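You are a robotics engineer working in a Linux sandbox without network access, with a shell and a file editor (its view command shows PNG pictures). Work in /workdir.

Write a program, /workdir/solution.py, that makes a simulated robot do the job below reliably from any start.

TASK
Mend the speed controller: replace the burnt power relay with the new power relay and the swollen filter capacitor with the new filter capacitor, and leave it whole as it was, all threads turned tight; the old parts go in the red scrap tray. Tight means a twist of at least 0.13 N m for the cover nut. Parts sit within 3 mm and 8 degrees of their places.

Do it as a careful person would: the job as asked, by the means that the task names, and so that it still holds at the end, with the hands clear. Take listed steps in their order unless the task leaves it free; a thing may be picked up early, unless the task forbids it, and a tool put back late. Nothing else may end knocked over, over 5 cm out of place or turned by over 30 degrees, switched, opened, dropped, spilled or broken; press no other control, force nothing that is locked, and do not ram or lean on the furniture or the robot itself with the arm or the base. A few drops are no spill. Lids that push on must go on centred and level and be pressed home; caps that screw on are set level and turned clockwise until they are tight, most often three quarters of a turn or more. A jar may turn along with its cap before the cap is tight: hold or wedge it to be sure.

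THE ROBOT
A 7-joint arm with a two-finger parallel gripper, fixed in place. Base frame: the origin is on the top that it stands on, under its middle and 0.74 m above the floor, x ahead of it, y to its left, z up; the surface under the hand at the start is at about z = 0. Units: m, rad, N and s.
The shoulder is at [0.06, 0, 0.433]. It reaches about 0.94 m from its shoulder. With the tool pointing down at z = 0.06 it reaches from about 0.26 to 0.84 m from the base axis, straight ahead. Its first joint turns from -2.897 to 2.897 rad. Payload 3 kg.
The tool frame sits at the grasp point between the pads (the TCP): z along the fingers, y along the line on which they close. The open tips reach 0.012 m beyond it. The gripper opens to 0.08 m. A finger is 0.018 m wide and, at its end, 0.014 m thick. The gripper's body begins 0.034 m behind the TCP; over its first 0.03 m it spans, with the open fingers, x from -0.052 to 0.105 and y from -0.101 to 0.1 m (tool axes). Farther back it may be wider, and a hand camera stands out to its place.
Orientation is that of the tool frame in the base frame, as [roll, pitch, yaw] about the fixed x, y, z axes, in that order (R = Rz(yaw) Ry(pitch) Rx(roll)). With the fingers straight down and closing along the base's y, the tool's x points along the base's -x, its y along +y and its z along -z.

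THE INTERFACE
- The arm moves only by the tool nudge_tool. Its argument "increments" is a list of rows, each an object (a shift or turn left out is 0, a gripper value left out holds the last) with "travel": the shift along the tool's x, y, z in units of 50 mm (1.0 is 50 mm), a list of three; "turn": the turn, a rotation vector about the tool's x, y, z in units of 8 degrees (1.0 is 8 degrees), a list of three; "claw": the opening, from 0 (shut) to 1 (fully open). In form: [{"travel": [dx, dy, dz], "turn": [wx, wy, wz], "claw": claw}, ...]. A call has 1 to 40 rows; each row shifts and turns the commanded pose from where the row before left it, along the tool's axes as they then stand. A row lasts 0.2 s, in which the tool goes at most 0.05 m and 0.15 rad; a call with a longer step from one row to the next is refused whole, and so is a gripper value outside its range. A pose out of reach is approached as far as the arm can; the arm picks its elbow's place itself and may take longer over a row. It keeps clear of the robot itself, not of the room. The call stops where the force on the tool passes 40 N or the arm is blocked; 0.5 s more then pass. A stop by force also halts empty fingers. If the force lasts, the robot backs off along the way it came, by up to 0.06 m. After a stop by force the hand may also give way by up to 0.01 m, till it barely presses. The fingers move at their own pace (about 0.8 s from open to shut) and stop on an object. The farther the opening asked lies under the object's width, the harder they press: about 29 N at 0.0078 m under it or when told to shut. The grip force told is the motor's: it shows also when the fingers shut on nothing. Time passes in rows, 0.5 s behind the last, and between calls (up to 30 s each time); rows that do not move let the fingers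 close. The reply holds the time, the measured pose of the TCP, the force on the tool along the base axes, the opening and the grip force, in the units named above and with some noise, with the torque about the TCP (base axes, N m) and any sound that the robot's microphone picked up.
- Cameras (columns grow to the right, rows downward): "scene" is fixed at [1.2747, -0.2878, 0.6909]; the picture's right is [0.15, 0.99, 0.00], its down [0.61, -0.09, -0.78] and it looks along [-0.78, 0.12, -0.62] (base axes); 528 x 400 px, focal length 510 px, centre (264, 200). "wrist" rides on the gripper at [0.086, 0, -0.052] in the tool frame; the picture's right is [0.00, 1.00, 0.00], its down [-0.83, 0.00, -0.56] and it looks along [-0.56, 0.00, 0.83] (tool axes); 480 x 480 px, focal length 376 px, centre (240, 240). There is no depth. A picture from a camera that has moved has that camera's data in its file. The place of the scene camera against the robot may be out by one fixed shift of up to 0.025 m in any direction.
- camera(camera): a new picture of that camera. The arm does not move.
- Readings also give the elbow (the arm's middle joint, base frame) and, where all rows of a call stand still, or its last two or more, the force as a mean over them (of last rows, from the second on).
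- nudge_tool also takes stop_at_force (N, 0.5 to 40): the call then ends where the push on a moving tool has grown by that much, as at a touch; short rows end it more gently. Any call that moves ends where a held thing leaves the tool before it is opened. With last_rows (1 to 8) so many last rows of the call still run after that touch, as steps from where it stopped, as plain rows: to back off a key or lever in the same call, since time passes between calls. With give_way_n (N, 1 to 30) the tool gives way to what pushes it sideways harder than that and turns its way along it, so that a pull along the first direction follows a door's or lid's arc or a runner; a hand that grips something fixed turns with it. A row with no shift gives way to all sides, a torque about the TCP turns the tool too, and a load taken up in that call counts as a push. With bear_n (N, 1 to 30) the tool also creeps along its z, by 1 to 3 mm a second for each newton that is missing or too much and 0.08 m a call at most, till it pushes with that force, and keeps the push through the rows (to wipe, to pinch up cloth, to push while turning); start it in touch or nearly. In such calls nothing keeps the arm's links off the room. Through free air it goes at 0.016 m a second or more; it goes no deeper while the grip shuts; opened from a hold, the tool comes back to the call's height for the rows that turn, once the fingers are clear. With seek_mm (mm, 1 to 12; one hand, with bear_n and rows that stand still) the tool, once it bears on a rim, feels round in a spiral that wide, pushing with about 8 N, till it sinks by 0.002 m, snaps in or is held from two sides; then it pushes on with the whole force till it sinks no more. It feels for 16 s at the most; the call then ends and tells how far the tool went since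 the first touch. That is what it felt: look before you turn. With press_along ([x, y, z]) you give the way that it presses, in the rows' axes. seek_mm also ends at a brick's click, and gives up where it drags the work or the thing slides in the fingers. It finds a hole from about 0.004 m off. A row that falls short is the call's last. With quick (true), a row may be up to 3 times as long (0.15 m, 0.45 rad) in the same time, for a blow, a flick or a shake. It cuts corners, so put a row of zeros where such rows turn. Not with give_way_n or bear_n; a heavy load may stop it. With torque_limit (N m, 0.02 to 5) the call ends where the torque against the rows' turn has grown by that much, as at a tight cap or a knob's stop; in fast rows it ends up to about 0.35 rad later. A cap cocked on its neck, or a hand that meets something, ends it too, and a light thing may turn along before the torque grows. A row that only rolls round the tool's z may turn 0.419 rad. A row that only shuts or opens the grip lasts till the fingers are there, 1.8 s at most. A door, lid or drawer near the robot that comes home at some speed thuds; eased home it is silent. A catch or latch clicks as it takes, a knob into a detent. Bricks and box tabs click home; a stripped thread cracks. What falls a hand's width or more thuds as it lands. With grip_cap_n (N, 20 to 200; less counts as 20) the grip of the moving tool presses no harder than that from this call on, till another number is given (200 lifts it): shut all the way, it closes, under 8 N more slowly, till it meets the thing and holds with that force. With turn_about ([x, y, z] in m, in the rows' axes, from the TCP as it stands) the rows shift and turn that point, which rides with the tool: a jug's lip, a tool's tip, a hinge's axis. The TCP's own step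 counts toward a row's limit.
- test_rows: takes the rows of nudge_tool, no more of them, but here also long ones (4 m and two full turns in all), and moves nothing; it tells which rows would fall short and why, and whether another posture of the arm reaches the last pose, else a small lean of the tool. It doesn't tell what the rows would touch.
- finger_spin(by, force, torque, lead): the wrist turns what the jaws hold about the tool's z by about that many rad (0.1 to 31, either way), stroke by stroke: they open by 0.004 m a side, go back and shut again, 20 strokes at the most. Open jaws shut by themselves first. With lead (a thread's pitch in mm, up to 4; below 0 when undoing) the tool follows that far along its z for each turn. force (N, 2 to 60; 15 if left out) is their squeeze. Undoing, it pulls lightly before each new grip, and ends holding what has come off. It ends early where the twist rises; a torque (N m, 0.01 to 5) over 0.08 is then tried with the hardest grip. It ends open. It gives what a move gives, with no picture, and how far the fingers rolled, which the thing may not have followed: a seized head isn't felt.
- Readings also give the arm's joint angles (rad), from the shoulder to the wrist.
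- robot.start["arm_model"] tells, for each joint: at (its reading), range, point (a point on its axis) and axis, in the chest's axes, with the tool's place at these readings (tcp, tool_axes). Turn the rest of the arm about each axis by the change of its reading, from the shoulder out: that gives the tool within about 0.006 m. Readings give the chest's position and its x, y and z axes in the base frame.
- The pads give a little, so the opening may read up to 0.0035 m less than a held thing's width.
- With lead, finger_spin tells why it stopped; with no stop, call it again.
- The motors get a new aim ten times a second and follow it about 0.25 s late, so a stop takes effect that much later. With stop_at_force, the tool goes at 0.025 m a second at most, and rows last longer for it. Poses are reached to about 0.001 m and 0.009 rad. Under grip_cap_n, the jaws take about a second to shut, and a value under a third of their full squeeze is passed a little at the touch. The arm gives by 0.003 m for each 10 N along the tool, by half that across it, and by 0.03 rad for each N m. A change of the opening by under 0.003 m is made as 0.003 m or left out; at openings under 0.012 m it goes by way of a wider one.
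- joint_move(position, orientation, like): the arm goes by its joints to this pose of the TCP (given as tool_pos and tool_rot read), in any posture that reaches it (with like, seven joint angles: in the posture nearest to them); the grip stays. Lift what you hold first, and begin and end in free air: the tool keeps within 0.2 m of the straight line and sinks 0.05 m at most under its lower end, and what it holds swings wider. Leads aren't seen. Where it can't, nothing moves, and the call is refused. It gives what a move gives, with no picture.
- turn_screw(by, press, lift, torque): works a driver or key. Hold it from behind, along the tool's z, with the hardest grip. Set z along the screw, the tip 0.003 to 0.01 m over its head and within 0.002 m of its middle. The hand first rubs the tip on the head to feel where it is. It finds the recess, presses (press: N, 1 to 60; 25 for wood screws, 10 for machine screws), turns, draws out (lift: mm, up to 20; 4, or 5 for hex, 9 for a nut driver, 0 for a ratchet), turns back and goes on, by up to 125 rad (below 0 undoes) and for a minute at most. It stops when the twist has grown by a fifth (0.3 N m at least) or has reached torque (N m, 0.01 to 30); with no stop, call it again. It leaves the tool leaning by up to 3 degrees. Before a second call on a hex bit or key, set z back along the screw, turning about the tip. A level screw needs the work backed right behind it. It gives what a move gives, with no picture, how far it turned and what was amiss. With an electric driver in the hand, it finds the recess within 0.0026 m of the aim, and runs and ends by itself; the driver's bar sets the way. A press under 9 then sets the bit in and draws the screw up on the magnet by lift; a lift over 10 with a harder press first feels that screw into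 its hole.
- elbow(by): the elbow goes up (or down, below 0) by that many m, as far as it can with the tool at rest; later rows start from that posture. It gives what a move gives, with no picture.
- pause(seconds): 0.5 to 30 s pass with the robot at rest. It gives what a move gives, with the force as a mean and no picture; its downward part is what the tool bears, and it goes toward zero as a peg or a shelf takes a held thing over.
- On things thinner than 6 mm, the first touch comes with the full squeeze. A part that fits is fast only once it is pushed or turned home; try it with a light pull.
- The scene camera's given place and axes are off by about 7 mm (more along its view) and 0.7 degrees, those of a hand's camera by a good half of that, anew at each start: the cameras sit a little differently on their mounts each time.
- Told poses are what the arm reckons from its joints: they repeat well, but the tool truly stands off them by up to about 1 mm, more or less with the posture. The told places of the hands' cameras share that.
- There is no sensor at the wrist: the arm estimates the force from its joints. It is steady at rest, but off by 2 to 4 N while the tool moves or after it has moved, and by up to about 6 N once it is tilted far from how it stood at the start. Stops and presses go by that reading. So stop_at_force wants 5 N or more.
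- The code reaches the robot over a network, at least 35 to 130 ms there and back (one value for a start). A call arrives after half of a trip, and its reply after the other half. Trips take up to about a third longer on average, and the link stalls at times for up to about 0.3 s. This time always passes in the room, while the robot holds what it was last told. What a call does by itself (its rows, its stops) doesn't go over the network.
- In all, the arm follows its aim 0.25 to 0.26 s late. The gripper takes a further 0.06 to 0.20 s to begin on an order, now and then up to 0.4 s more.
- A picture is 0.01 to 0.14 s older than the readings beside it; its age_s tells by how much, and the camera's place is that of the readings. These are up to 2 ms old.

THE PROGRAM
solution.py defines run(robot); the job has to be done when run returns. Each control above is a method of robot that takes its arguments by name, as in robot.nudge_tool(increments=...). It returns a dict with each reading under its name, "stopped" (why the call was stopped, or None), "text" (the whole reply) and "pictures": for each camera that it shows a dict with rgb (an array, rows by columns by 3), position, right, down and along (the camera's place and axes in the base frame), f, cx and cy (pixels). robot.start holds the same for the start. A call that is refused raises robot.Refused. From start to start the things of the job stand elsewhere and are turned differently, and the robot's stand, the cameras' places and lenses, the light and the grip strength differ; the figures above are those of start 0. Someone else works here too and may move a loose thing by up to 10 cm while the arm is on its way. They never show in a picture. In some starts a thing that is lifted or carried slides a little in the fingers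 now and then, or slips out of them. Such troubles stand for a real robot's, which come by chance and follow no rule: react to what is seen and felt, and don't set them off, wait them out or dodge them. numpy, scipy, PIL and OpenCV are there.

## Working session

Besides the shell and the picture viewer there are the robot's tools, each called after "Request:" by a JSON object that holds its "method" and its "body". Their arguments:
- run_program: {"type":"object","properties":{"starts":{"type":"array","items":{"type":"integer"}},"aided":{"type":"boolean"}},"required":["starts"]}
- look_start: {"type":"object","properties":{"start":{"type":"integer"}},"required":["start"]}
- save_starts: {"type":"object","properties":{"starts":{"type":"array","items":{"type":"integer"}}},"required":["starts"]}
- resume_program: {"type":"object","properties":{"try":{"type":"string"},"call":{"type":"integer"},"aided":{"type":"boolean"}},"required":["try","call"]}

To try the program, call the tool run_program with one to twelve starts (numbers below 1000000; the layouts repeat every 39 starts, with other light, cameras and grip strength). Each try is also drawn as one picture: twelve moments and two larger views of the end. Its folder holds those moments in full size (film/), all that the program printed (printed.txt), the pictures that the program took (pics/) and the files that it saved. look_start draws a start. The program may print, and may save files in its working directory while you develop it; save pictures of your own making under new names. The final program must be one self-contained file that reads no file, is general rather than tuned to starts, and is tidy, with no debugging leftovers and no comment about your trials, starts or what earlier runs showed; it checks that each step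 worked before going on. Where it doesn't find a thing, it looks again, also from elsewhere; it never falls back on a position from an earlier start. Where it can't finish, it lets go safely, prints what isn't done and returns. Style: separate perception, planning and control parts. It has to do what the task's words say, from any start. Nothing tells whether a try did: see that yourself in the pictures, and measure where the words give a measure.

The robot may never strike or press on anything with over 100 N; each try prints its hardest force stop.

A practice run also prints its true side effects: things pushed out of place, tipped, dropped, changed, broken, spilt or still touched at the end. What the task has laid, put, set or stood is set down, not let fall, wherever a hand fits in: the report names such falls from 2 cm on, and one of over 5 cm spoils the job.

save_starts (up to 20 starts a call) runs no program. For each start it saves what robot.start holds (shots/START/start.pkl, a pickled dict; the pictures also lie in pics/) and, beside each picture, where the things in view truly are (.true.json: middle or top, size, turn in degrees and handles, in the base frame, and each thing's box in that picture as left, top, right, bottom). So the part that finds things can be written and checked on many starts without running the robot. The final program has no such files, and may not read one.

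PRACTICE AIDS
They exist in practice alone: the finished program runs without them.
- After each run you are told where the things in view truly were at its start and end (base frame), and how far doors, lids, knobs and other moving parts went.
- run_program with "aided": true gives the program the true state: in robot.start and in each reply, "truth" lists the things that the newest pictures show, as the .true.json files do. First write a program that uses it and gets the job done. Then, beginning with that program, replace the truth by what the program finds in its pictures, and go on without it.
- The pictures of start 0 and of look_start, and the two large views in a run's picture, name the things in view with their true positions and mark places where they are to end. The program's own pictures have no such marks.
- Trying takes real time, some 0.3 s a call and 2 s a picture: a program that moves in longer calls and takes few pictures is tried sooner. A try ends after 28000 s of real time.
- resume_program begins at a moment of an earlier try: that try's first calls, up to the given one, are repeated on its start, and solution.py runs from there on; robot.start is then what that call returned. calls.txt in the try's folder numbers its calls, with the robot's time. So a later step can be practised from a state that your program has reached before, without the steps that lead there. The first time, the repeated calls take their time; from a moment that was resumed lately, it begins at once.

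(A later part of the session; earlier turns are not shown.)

```bash
cd /workdir; ls; ls runs | tail -30; cat dev/lib.py; cat dev/mont.py
```

```text
dev
pics
runs
shots
solution.py
start0
tmp
002_start1
004_start27
005_start27
006_start27
007_start27
008_start27
009_start27
010_start27
011_start27
012_start27
013_start27
014_start27
015_start27
016_start27
017_start13
018_start13
018_start52
import numpy as np, cv2, pickle
from scipy.spatial.transform import Rotation as Rot
def rz(a): return Rot.from_euler('z',a).as_matrix()
def ry(a): return Rot.from_euler('y',a).as_matrix()
def down(heading, tilt=0.0):
    """heading: where the camera looks to (tool -x). tilt>0: fingers lean toward the camera side (camera rises?)"""
    return rz(heading)@np.diag([-1.,1,-1])@ry(tilt)
def unit(a): return np.array([np.cos(a),np.sin(a),0.])
class Arm:
    def __init__(s,robot):
        s.r=robot; s.take(robot.start); s.truth={}; s.sync()
        s.note(robot.start)
    def sync(s): s.cp,s.cR=s.p.copy(),s.R.copy()
    def note(s,rep):
        t=rep.get('truth')
        if t:
            s.truth_raw=t
    def take(s,rep):
        s.rep=rep; s.p=np.array(rep['tool_pos']); s.R=Rot.from_euler('xyz',rep['tool_rot']).as_matrix(); s.note(rep); return rep
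    def rows(s,p,R,step=0.045,turn=0.13,claw=None):
        rv=Rot.from_matrix(s.cR.T@R).as_rotvec(); d=p-s.cp
        n=max(1,int(np.ceil(max(np.linalg.norm(d)/step,np.linalg.norm(rv)/turn))))
        out=[];Rc=s.cR
        for i in range(n):
            row={'travel':(Rc.T@d/n/0.05).tolist(),'turn':(rv/n/np.radians(8)).tolist()}
            if claw is not None: row['claw']=claw/0.08
            out.append(row); Rc=Rc@Rot.from_rotvec(rv/n).as_matrix()
        return out
    def move(s,p,R=None,step=0.045,turn=0.13,claw=None,**k):
        R=s.cR if R is None else R; p=np.array(p,float)
        rows=s.rows(p,R,step,turn,claw)
        for i in range(0,len(rows),40):
            rep=s.take(s.r.nudge_tool(increments=rows[i:i+40],**k))
            if rep['stopped']: break
        s.cp,s.cR=p,R
        if rep['stopped'] or 'bear_n' in k: s.sync()
        print('move',np.round(p,4),'err',np.round((s.p-p)*1000,1),'rot',np.round(np.degrees(Rot.from_matrix(R.T@s.R).as_rotvec()),2),'F',rep['wrist_force'],'o',rep['opening'],rep['stopped'],extra(rep))
        return rep
    def grip(s,w,**k):
        rep=s.take(s.r.nudge_tool(increments=[{'claw':w/0.08}],**k)); print('grip',w,rep['opening'],rep['finger_force'],rep['wrist_force']); return rep
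    def look(s,cam='wrist'):
        rep=s.r.camera(camera=cam); s.note(rep); s.camrep=rep; return rep['pictures'][cam]

class Kin:
    def __init__(s,start):
        m=start['arm_model']; s.at=np.array(m['at']); s.lo,s.hi=np.array(m['range']).T
        C=np.array(start['chest axes']).T; o=np.array(start['chest position'])
        s.pt=np.array(m['point'])@C.T+o; s.ax=np.array(m['axis'])@C.T; s.ax/=np.linalg.norm(s.ax,axis=1)[:,None]
        s.p0=C@np.array(m['tcp'])+o; s.R0=Rot.from_matrix(C@np.array(m['tool_axes']).T).as_matrix()
        s.K=np.array([[[0,-a[2],a[1]],[a[2],0,-a[0]],[-a[1],a[0],0]] for a in s.ax]); s.K2=s.K@s.K
    def fk(s,q):
        d=q-s.at; Rs=np.eye(3)+np.sin(d)[:,None,None]*s.K+(1-np.cos(d))[:,None,None]*s.K2
        R=np.eye(3);t=np.zeros(3);P=np.zeros((7,3));A=np.zeros((7,3))
        for i in range(7):
            P[i]=R@s.pt[i]+t;A[i]=R@s.ax[i]
            R=R@Rs[i]; t=P[i]-R@s.pt[i]
        return R@s.p0+t,R@s.R0,P,A
    def ik(s,p,R,q0=None,margin=0.08):
        if q0 is None:
            b=np.arctan2(p[1],p[0]); h=np.arctan2(-R[1,0],-R[0,0]) if abs(R[2,0])<0.9 else np.arctan2(-R[0,1],R[1,1])
            q7=(b-h+0.785+np.pi)%(2*np.pi)-np.pi-0.785
            q0=np.array([b,0.7,0,1.9,0,0.6,q7])
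        q=np.clip(q0,s.lo+margin,s.hi-margin)
        for it in range(60):
            pp,RR,P,A=s.fk(q)
            e=np.r_[p-pp,0.3*Rot.from_matrix(R@RR.T).as_rotvec()]
            J=np.vstack([np.cross(A,pp-P).T,0.3*A.T])
            Ji=J.T@np.linalg.inv(J@J.T+1e-4*np.eye(6))
            g=np.zeros(7); g[2]=-q[2]
            g+=2*(np.maximum(0,s.lo+0.3-q)-np.maximum(0,q-s.hi+0.3))
            dq=Ji@e+(0.5*(g-Ji@(J@g)) if it<45 else 0)
            dq*=min(1,0.4/ (np.abs(dq).max()+1e-9))
            q=np.clip(q+dq,s.lo+margin,s.hi-margin)
        return q,np.linalg.norm(e)
def jmove(s,p,R):
    if not hasattr(s,'kin'): s.kin=Kin(s.r.start)
    p=np.array(p,float); q,e=s.kin.ik(p,R); t=s.rep['clock']
    rep=s.take(s.r.joint_move(position=p.tolist(),orientation=Rot.from_matrix(R).as_euler('xyz').tolist(),like=q.tolist()))
    s.cp,s.cR=p,R
    if rep['stopped'] or e>0.002: print('jmove',p,e,rep['stopped'])
Arm.jmove=jmove

def extra(rep):
    return {k:v for k,v in rep.items() if k not in ('stopped','text','clock','tool_pos','tool_rot','wrist_force','ft_torque','opening','finger_force','joint angles','elbow',"joints allow a turn about the tool's z of",'chest position','chest axes','truth','pictures')} or ''
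def tr(a,name,cam='wrist'):
    a.look(cam)
    print('   T',[ (t['name'],t.get('centre'),t.get('yaw'),t.get('tilt')) for t in a.truth_raw if name in t['name']])
def resumed(robot,n=27):
    a=Arm(robot); a.kin=Kin(pickle.load(open(f'/workdir/shots/{n}/start.pkl','rb'))); return a
up=np.array([0,0,1.]); D=np.radians
def quiet(f,*a,**k):
    import io,contextlib
    with contextlib.redirect_stdout(io.StringIO()): return f(*a,**k)
def brief(r): return {k:v for k,v in r.items() if k not in ('text','tool_rot','finger_force','joint angles','elbow',"joints allow a turn about the tool's z of",'chest position','chest axes','truth','pictures') and not k.startswith('stopped in')}
import sys,cv2,numpy as np
out=sys.argv[1]; cols=int(sys.argv[2]); sc=float(sys.argv[3]); fs=sys.argv[4:]
ims=[]
for f in fs:
    im=cv2.imread(f); im=cv2.resize(im,None,fx=sc,fy=sc,interpolation=cv2.INTER_CUBIC if sc>1 else cv2.INTER_AREA)
    cv2.putText(im,f.split('/')[-1][:12],(3,14),0,0.5,(0,255,255),1); ims.append(im)
h=max(i.shape[0] for i in ims); w=max(i.shape[1] for i in ims)
rows=(len(ims)+cols-1)//cols
M=np.zeros((rows*h,cols*w,3),np.uint8)
for k,i in enumerate(ims): M[k//cols*h:k//cols*h+i.shape[0],k%cols*w:k%cols*w+i.shape[1]]=i
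cv2.imwrite(out,M)
```

View /workdir/start0/pics/000_scene.png

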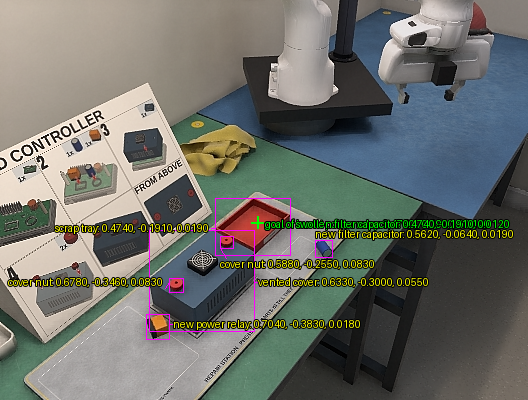

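```bash
cd /workdir; ls shots/3 shots/3/pics; python3 dev/mont.py tmp/m1.png 4 0.75 $(for i in 1 2 3 4 5 6 7 8 9 10 11 12; do ls shots/$i/pics/*scene.png; done); ls runs/005_start27/pics runs/008_start27/pics runs/011_start27/pics runs/014_start27/pics | grep png | tr '\n' ' '
```

```text
shots/3:
pics
start.pkl

shots/3/pics:
000_scene.json
000_scene.png
000_scene.true.json
000_wrist.json
000_wrist.png
000_wrist.true.json
000_scene.png 000_wrist.png 002_wrist.png 004_wrist.png 006_wrist.png 009_wrist.png 011_wrist.png 013_wrist.png 015_wrist.png 019_wrist.png 021_wrist.png 025_wrist.png 029_wrist.png 030_scene.png 057_scene.png 062_wrist.png 064_wrist.png 066_wrist.png 069_wrist.png 074_wrist.png 075_scene.png 076_wrist.png 101_wrist.png 105_wrist.png 108_wrist.png 116_wrist.png 118_wrist.png 121_wrist.png 125_scene.png 127_scene.png 130_wrist.png 132_wrist.png 134_wrist.png 138_wrist.png 142_wrist.png 145_wrist.png 177_wrist.png 180_wrist.png 181_wrist.png 184_wrist.png 189_wrist.png 193_wrist.png 213_wrist.png 216_wrist.png 
```

View /workdir/tmp/m1.png

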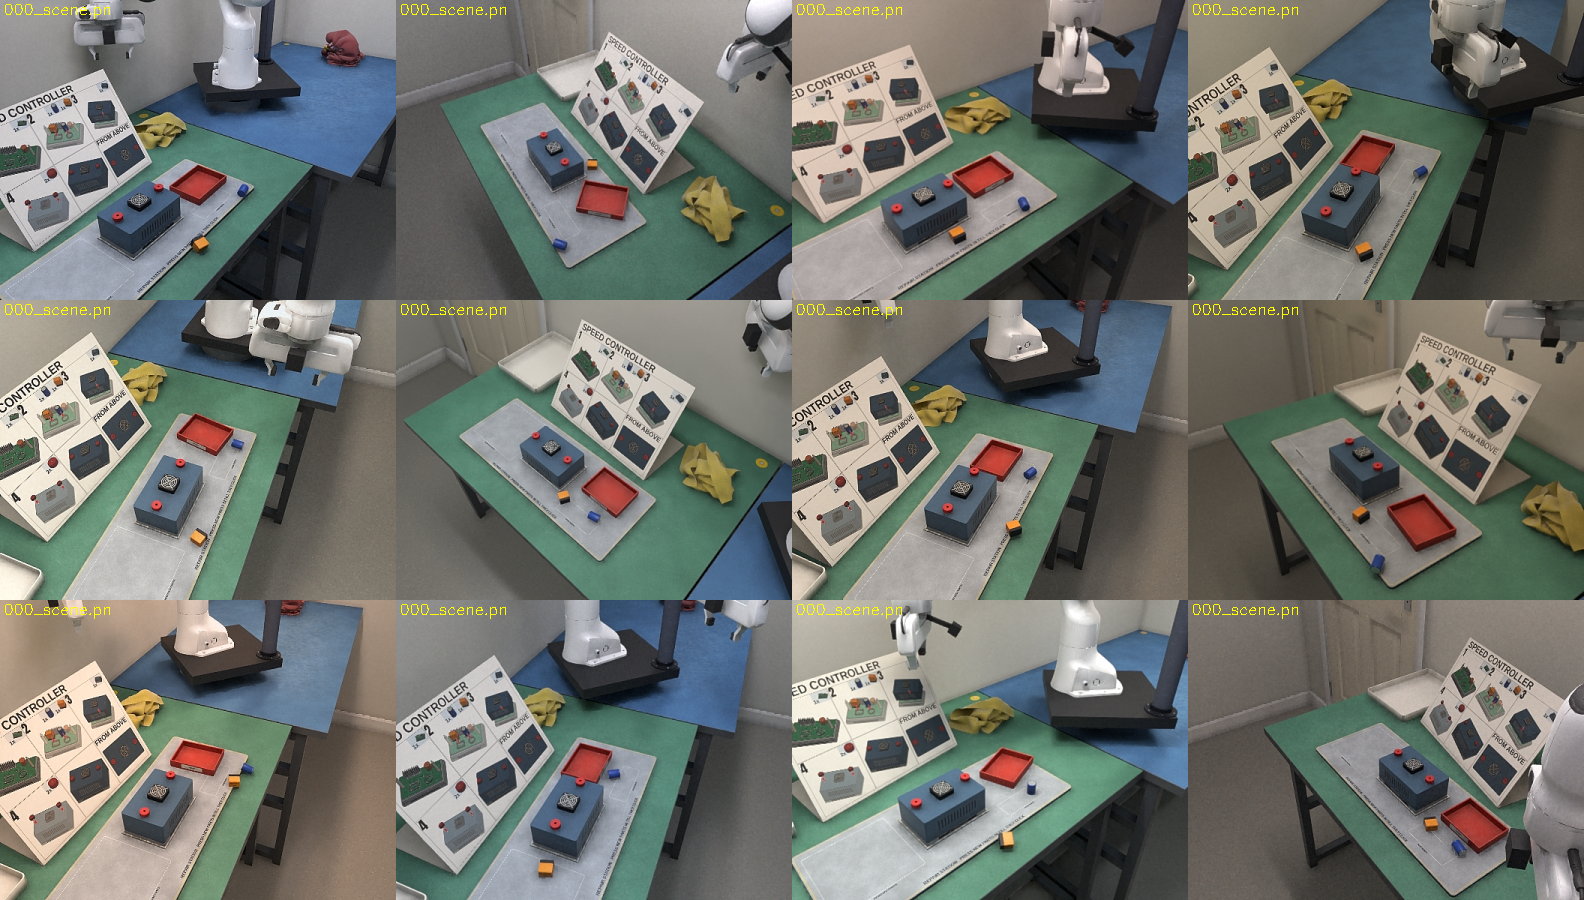

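```bash
cd /workdir; python3 dev/mont.py tmp/m1.png 4 0.85 runs/005_start27/pics/0{02,04,06,09,11,13,15,19,21,25,29}_wrist.png; python3 dev/mont.py tmp/m2.png 4 0.85 runs/008_start27/pics/*_wrist.png runs/011_start27/pics/*_wrist.png;  python3 dev/mont.py tmp/m3.png 4 0.85 runs/014_start27/pics/*_wrist.png
```

```text
(no output)
```

View /workdir/tmp/m1.png

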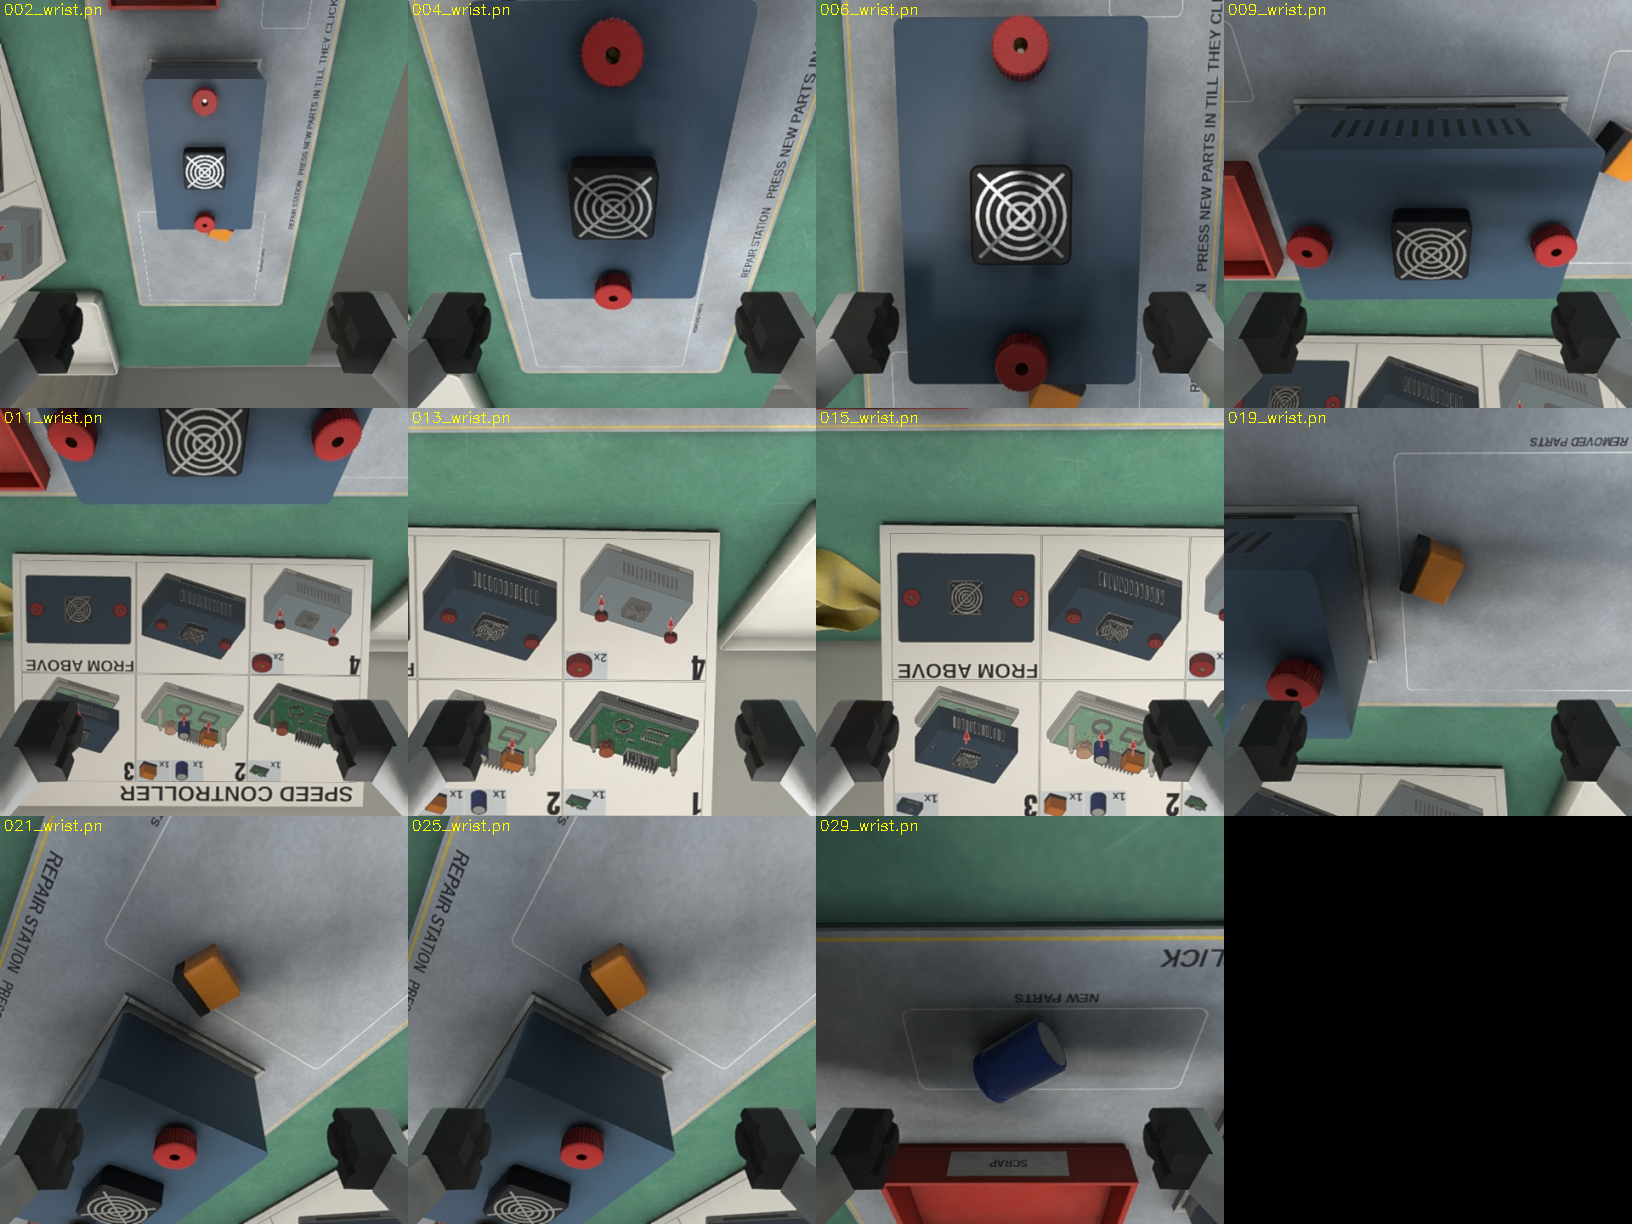

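View /workdir/tmp/m2.png

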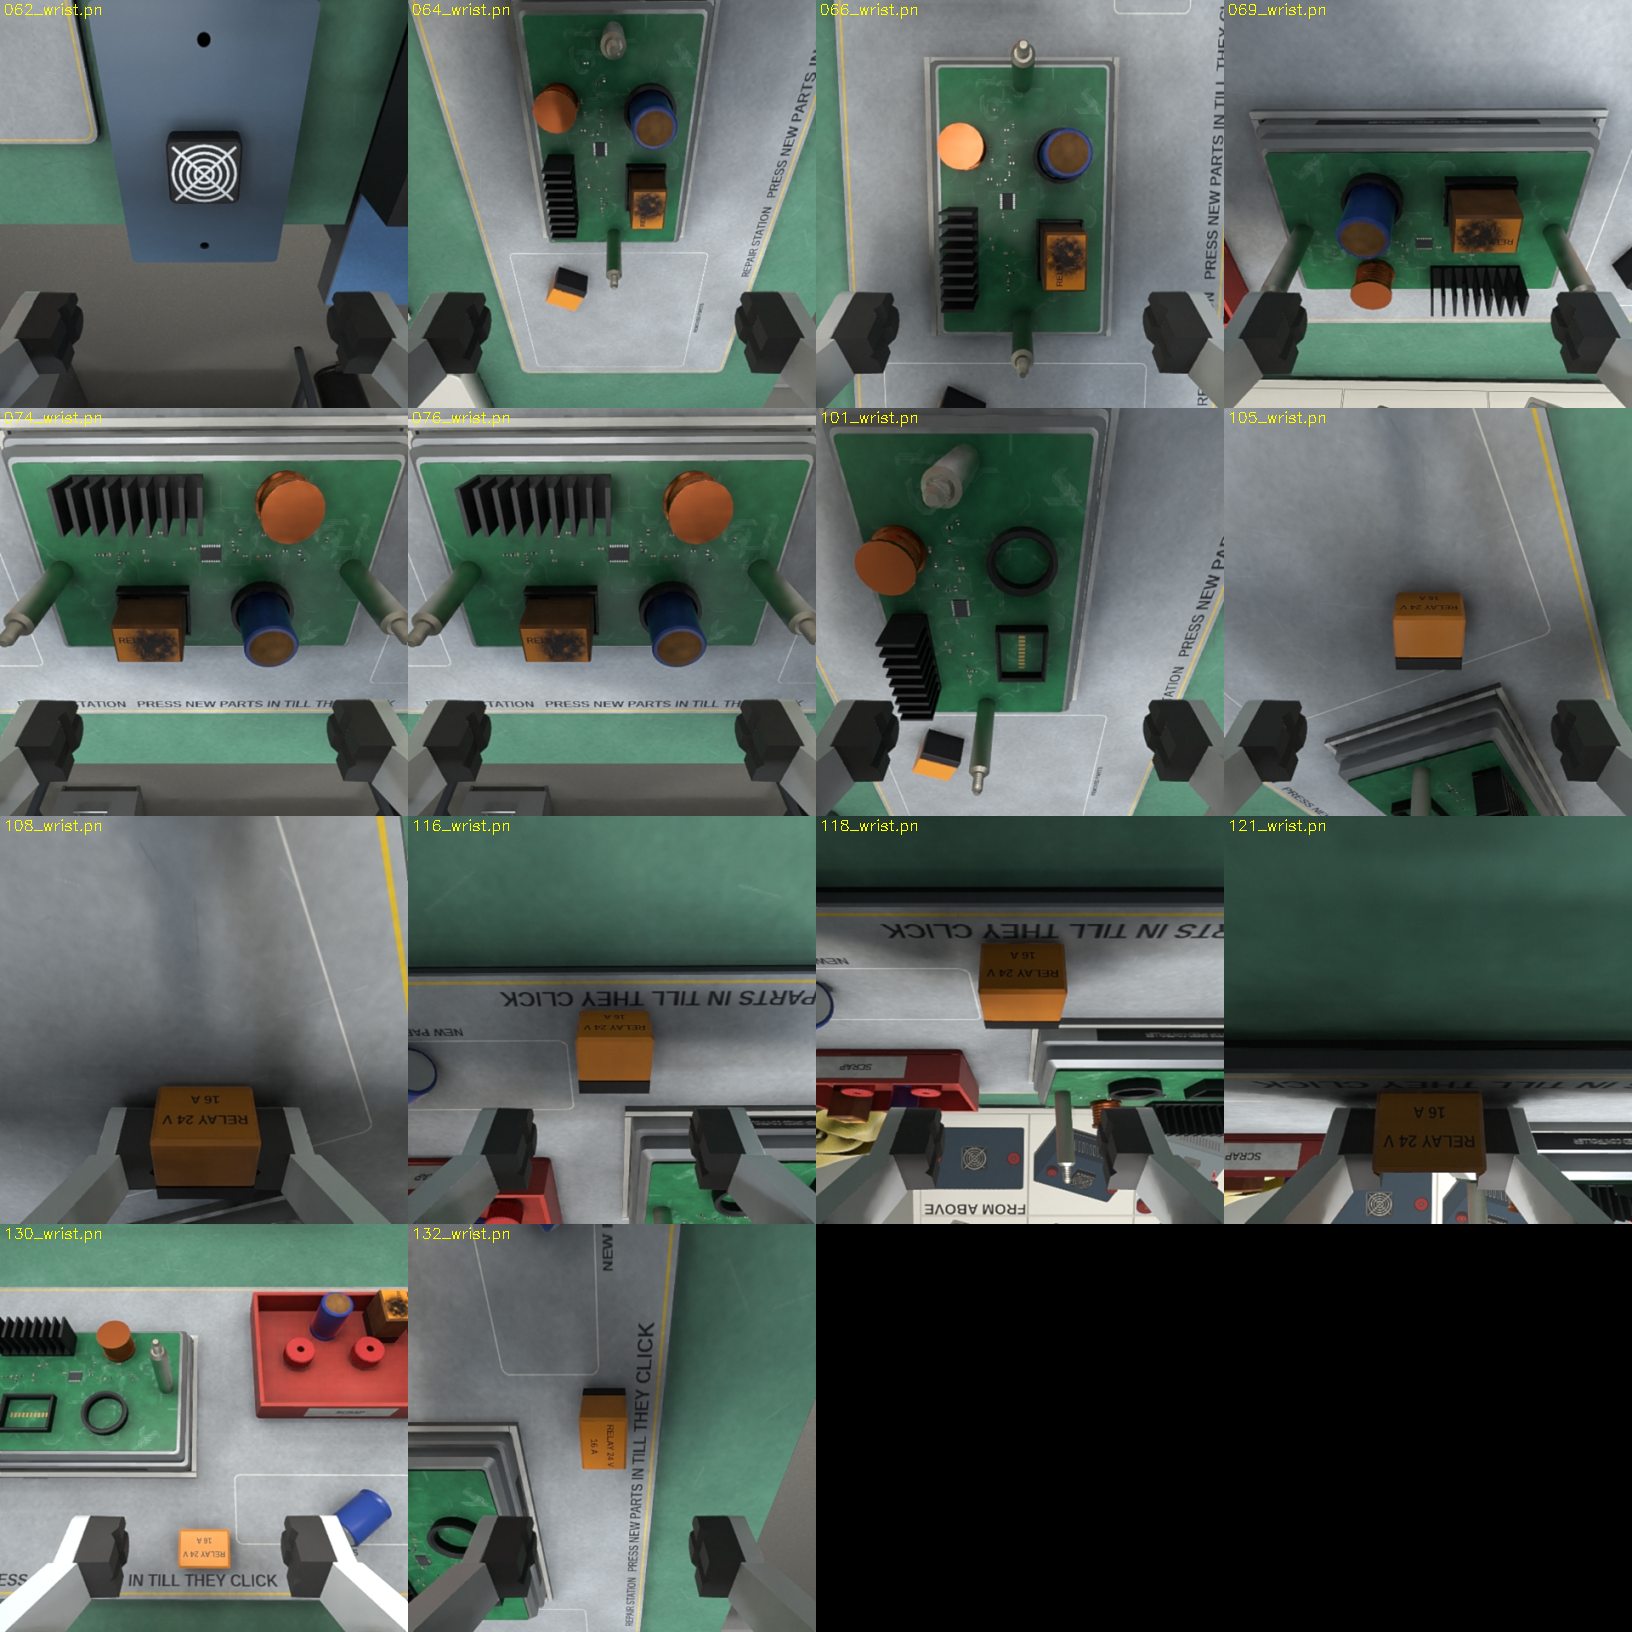

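View /workdir/tmp/m3.png

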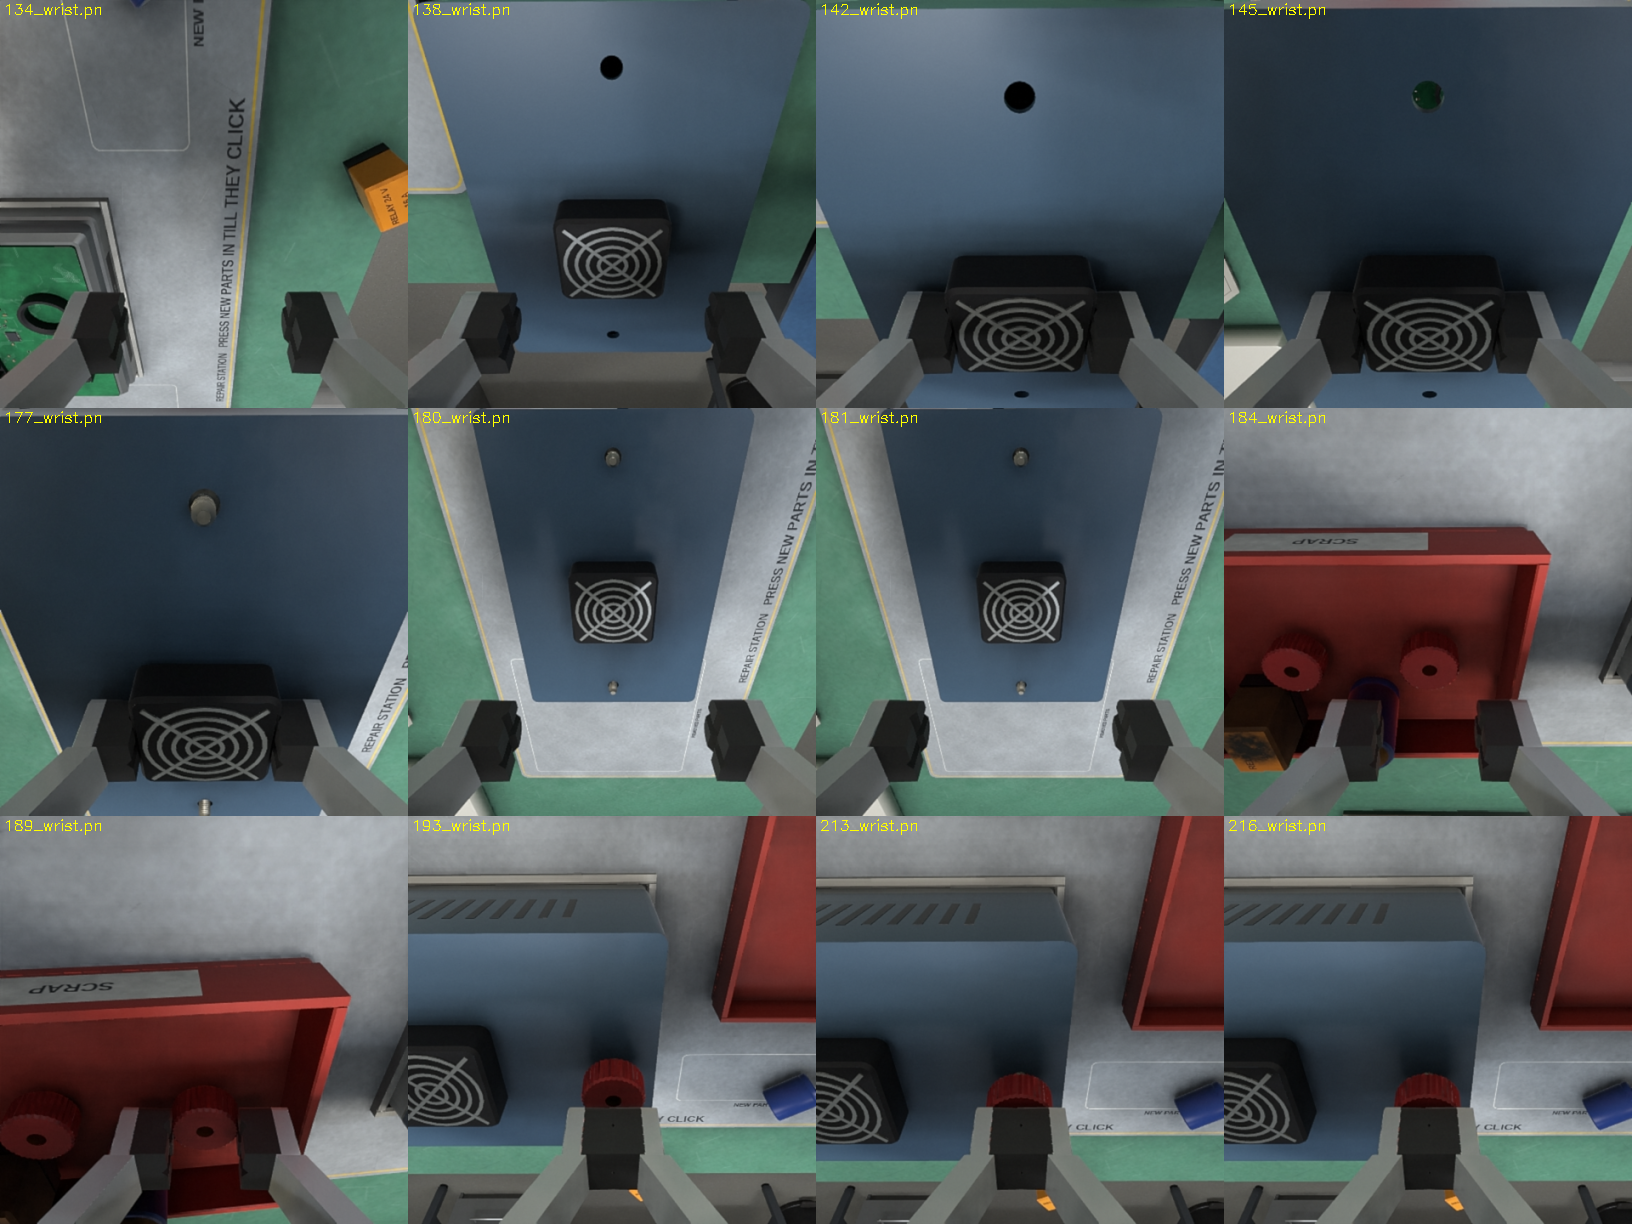

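```bash
cd /workdir; cat > tmp/a.py <<'E'
import pickle,numpy as np,json,sys
sys.path.insert(0,'dev'); from lib import *
np.set_printoptions(precision=4,suppress=True,linewidth=160)
s=pickle.load(open('shots/3/start.pkl','rb')); print(s.keys())
k=Kin(s); print(k.lo,k.hi)
p,R,P,A=k.fk(np.array([0,0.7,0,1.9,0,0.6,0.])); print(p,R); print(P); print(A)
p,R,P,A=k.fk(np.zeros(7)); print(p,R); print(P); print(A)
print(json.load(open('shots/3/pics/000_scene.true.json')))
print({k:(v if k!='rgb' else v.shape) for k,v in s['pictures']['wrist'].items()})
zs=set()
for i in range(40):
    t=json.load(open(f'shots/{i}/pics/000_scene.true.json'))
    t=t if isinstance(t,list) else t.get('things',t)
    zs|={x['centre'][2] for x in t if 'nut' in x['name']}
print(zs)
E
python3 tmp/a.py; cat runs/018_start13/calls.txt | head -20
```

```text
dict_keys(['stopped', 'text', 'clock', 'tool_pos', 'tool_rot', 'wrist_force', 'ft_torque', 'opening', 'finger_force', 'joint angles', 'elbow', 'chest position', 'chest axes', 'pictures', 'arm_model'])
[-2.8623 -1.7279 -2.8623  0.1047 -2.8623 -0.576  -3.6477] [2.8623 1.7279 2.8623 3.0369 2.8623 3.1241 2.0769]
[ 0.6711 -0.0002  0.1233] [[-0.9983  0.0002 -0.0583]
 [ 0.0002  1.     -0.    ]
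 [ 0.0583 -0.     -0.9983]]
[[ 0.0599 -0.      0.4331]
 [ 0.0599 -0.      0.4331]
 [ 0.2635 -0.      0.6748]
 [ 0.3266 -0.      0.6217]
 [ 0.5952 -0.0001  0.3351]
 [ 0.5952 -0.0001  0.3351]
 [ 0.6768 -0.0001  0.2231]]
[[ 0.      0.      1.    ]
 [ 0.0001  1.      0.    ]
 [ 0.6442 -0.0001  0.7648]
 [ 0.0002  1.     -0.    ]
 [ 0.5155 -0.0001 -0.8569]
 [ 0.0001  1.     -0.0001]
 [-0.0583 -0.     -0.9983]]
[-0.0281 -0.      1.3402] [[ 1.      0.0002 -0.0001]
 [-0.0002  1.     -0.    ]
 [ 0.0001  0.      1.    ]]
[[ 0.0599 -0.      0.4331]
 [ 0.0599 -0.      0.4331]
 [ 0.0599 -0.      0.7491]
 [ 0.1424 -0.      0.7491]
 [ 0.06   -0.      1.1332]
 [ 0.06   -0.      1.1332]
 [-0.0281 -0.      1.2402]]
[[ 0.      0.      1.    ]
 [ 0.0001  1.      0.    ]
 [ 0.      0.      1.    ]
 [ 0.0002  1.      0.    ]
 [ 0.     -0.      1.    ]
 [ 0.0002  1.      0.    ]
 [-0.0001 -0.      1.    ]]
{'time_s': 0.0, 'things': [{'name': 'vented cover', 'centre': [0.371, 0.562, 0.055], 'size': [0.16, 0.104, 0.07], 'yaw': -135.0, 'tilt': 0, 'foot_top_z': [0.02, 0.091], 'box': [117, 230, 234, 331]}, {'name': 'cover nut', 'centre': [0.417, 0.607, 0.083], 'size': [0.022, 0.022, 0.013], 'yaw': -135.0, 'tilt': 0, 'foot_top_z': [0.076, 0.089], 'box': [132, 272, 147, 286]}, {'name': 'cover nut', 'centre': [0.326, 0.517, 0.083], 'size': [0.022, 0.022, 0.013], 'yaw': -135.0, 'tilt': 0, 'foot_top_z': [0.076, 0.089], 'box': [202, 239, 215, 252]}, {'name': 'new power relay', 'centre': [0.291, 0.605, 0.018], 'size': [0.028, 0.02, 0.028], 'yaw': 40.0, 'tilt': 90, 'foot_top_z': [0.008, 0.028], 'box': [209, 301, 233, 327]}, {'name': 'new filter capacitor', 'centre': [0.153, 0.494, 0.019], 'size': [0.022, 0.022, 0.03], 'yaw': -54.0, 'tilt': 90, 'foot_top_z': [0.008, 0.03], 'box': [301, 262, 318, 282]}, {'name':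 'red scrap tray', 'top': [0.262, 0.403, 0.012], 'size': [0.118, 0.088], 'yaw': 45.0}, {'name': 'scrap tray', 'centre': [0.262, 0.403, 0.019], 'size': [0.126, 0.096, 0.022], 'yaw': -135.0, 'tilt': 0, 'foot_top_z': [0.008, 0.03], 'box': [213, 206, 296, 266]}, {'name': 'speed controller base', 'centre': [0.371, 0.562, 0.045], 'size': [0.16, 0.104, 0.074], 'yaw': -135.0, 'tilt': 0, 'foot_top_z': [0.008, 0.083], 'box': [123, 286, 234, 335]}, {'name': 'repair jig', 'centre': [0.364, 0.569, 0.006], 'size': [0.6, 0.24, 0.012], 'yaw': -135.0, 'tilt': 0, 'foot_top_z': [0.0, 0.012], 'box': [0, 202, 354, 400]}]}
{'position': array([0.0072, 0.4765, 0.3946]), 'right': array([-0.0035,  1.    , -0.0003]), 'down': array([0.826 , 0.0031, 0.5637]), 'along': array([ 0.5637,  0.0016, -0.826 ]), 'f': 375.6, 'cx': 240.0, 'cy': 240.0, 'age_s': 0.023, 'rgb': (480, 480, 3)}
{0.083}
1 2.2 s joint_move
2 3.4 s nudge_tool
3 4.3 s nudge_tool
4 5.1 s nudge_tool
5 5.9 s nudge_tool
6 6.9 s nudge_tool
7 7.7 s nudge_tool
8 8.7 s nudge_tool
9 9.4 s nudge_tool
10 10.4 s nudge_tool
11 11.2 s nudge_tool
12 11.3 s camera
13 12.3 s nudge_tool
14 13.3 s nudge_tool
15 14.1 s nudge_tool
16 15.1 s nudge_tool
17 16.0 s nudge_tool
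18 16.8 s nudge_tool
19 16.9 s camera
20 17.7 s nudge_tool
```

```bash
cd /workdir; cat > tmp/a.py <<'E'
import pickle,numpy as np,json,sys,cv2
def proj(c,P):
    d=np.array(P)-c['position']; z=d@c['along']; return np.c_[c['cx']+c['f']*(d@c['right'])/z,c['cy']+c['f']*(d@c['down'])/z]
for i in (1,3,7,9,10,11):
    s=pickle.load(open(f'shots/{i}/start.pkl','rb')); c=s['pictures']['scene']
    im=cv2.resize(c['rgb'][:,:,::-1].copy(),None,fx=2,fy=2)
    for z in (0.1,0.06):
        P=np.array([[0.17,0.13,z],[0.17,-0.13,z],[-0.13,-0.13,z],[-0.13,0.13,z]])
        cv2.polylines(im,[np.int32(proj(c,P)*2)],True,(0,255,255),1)
    cv2.imwrite(f'tmp/s{i}.png',im[:360,400:])
E
python3 tmp/a.py; python3 dev/mont.py tmp/m1.png 3 0.8 tmp/s{1,3,7,9,10,11}.png
```

```text
(no output)
```

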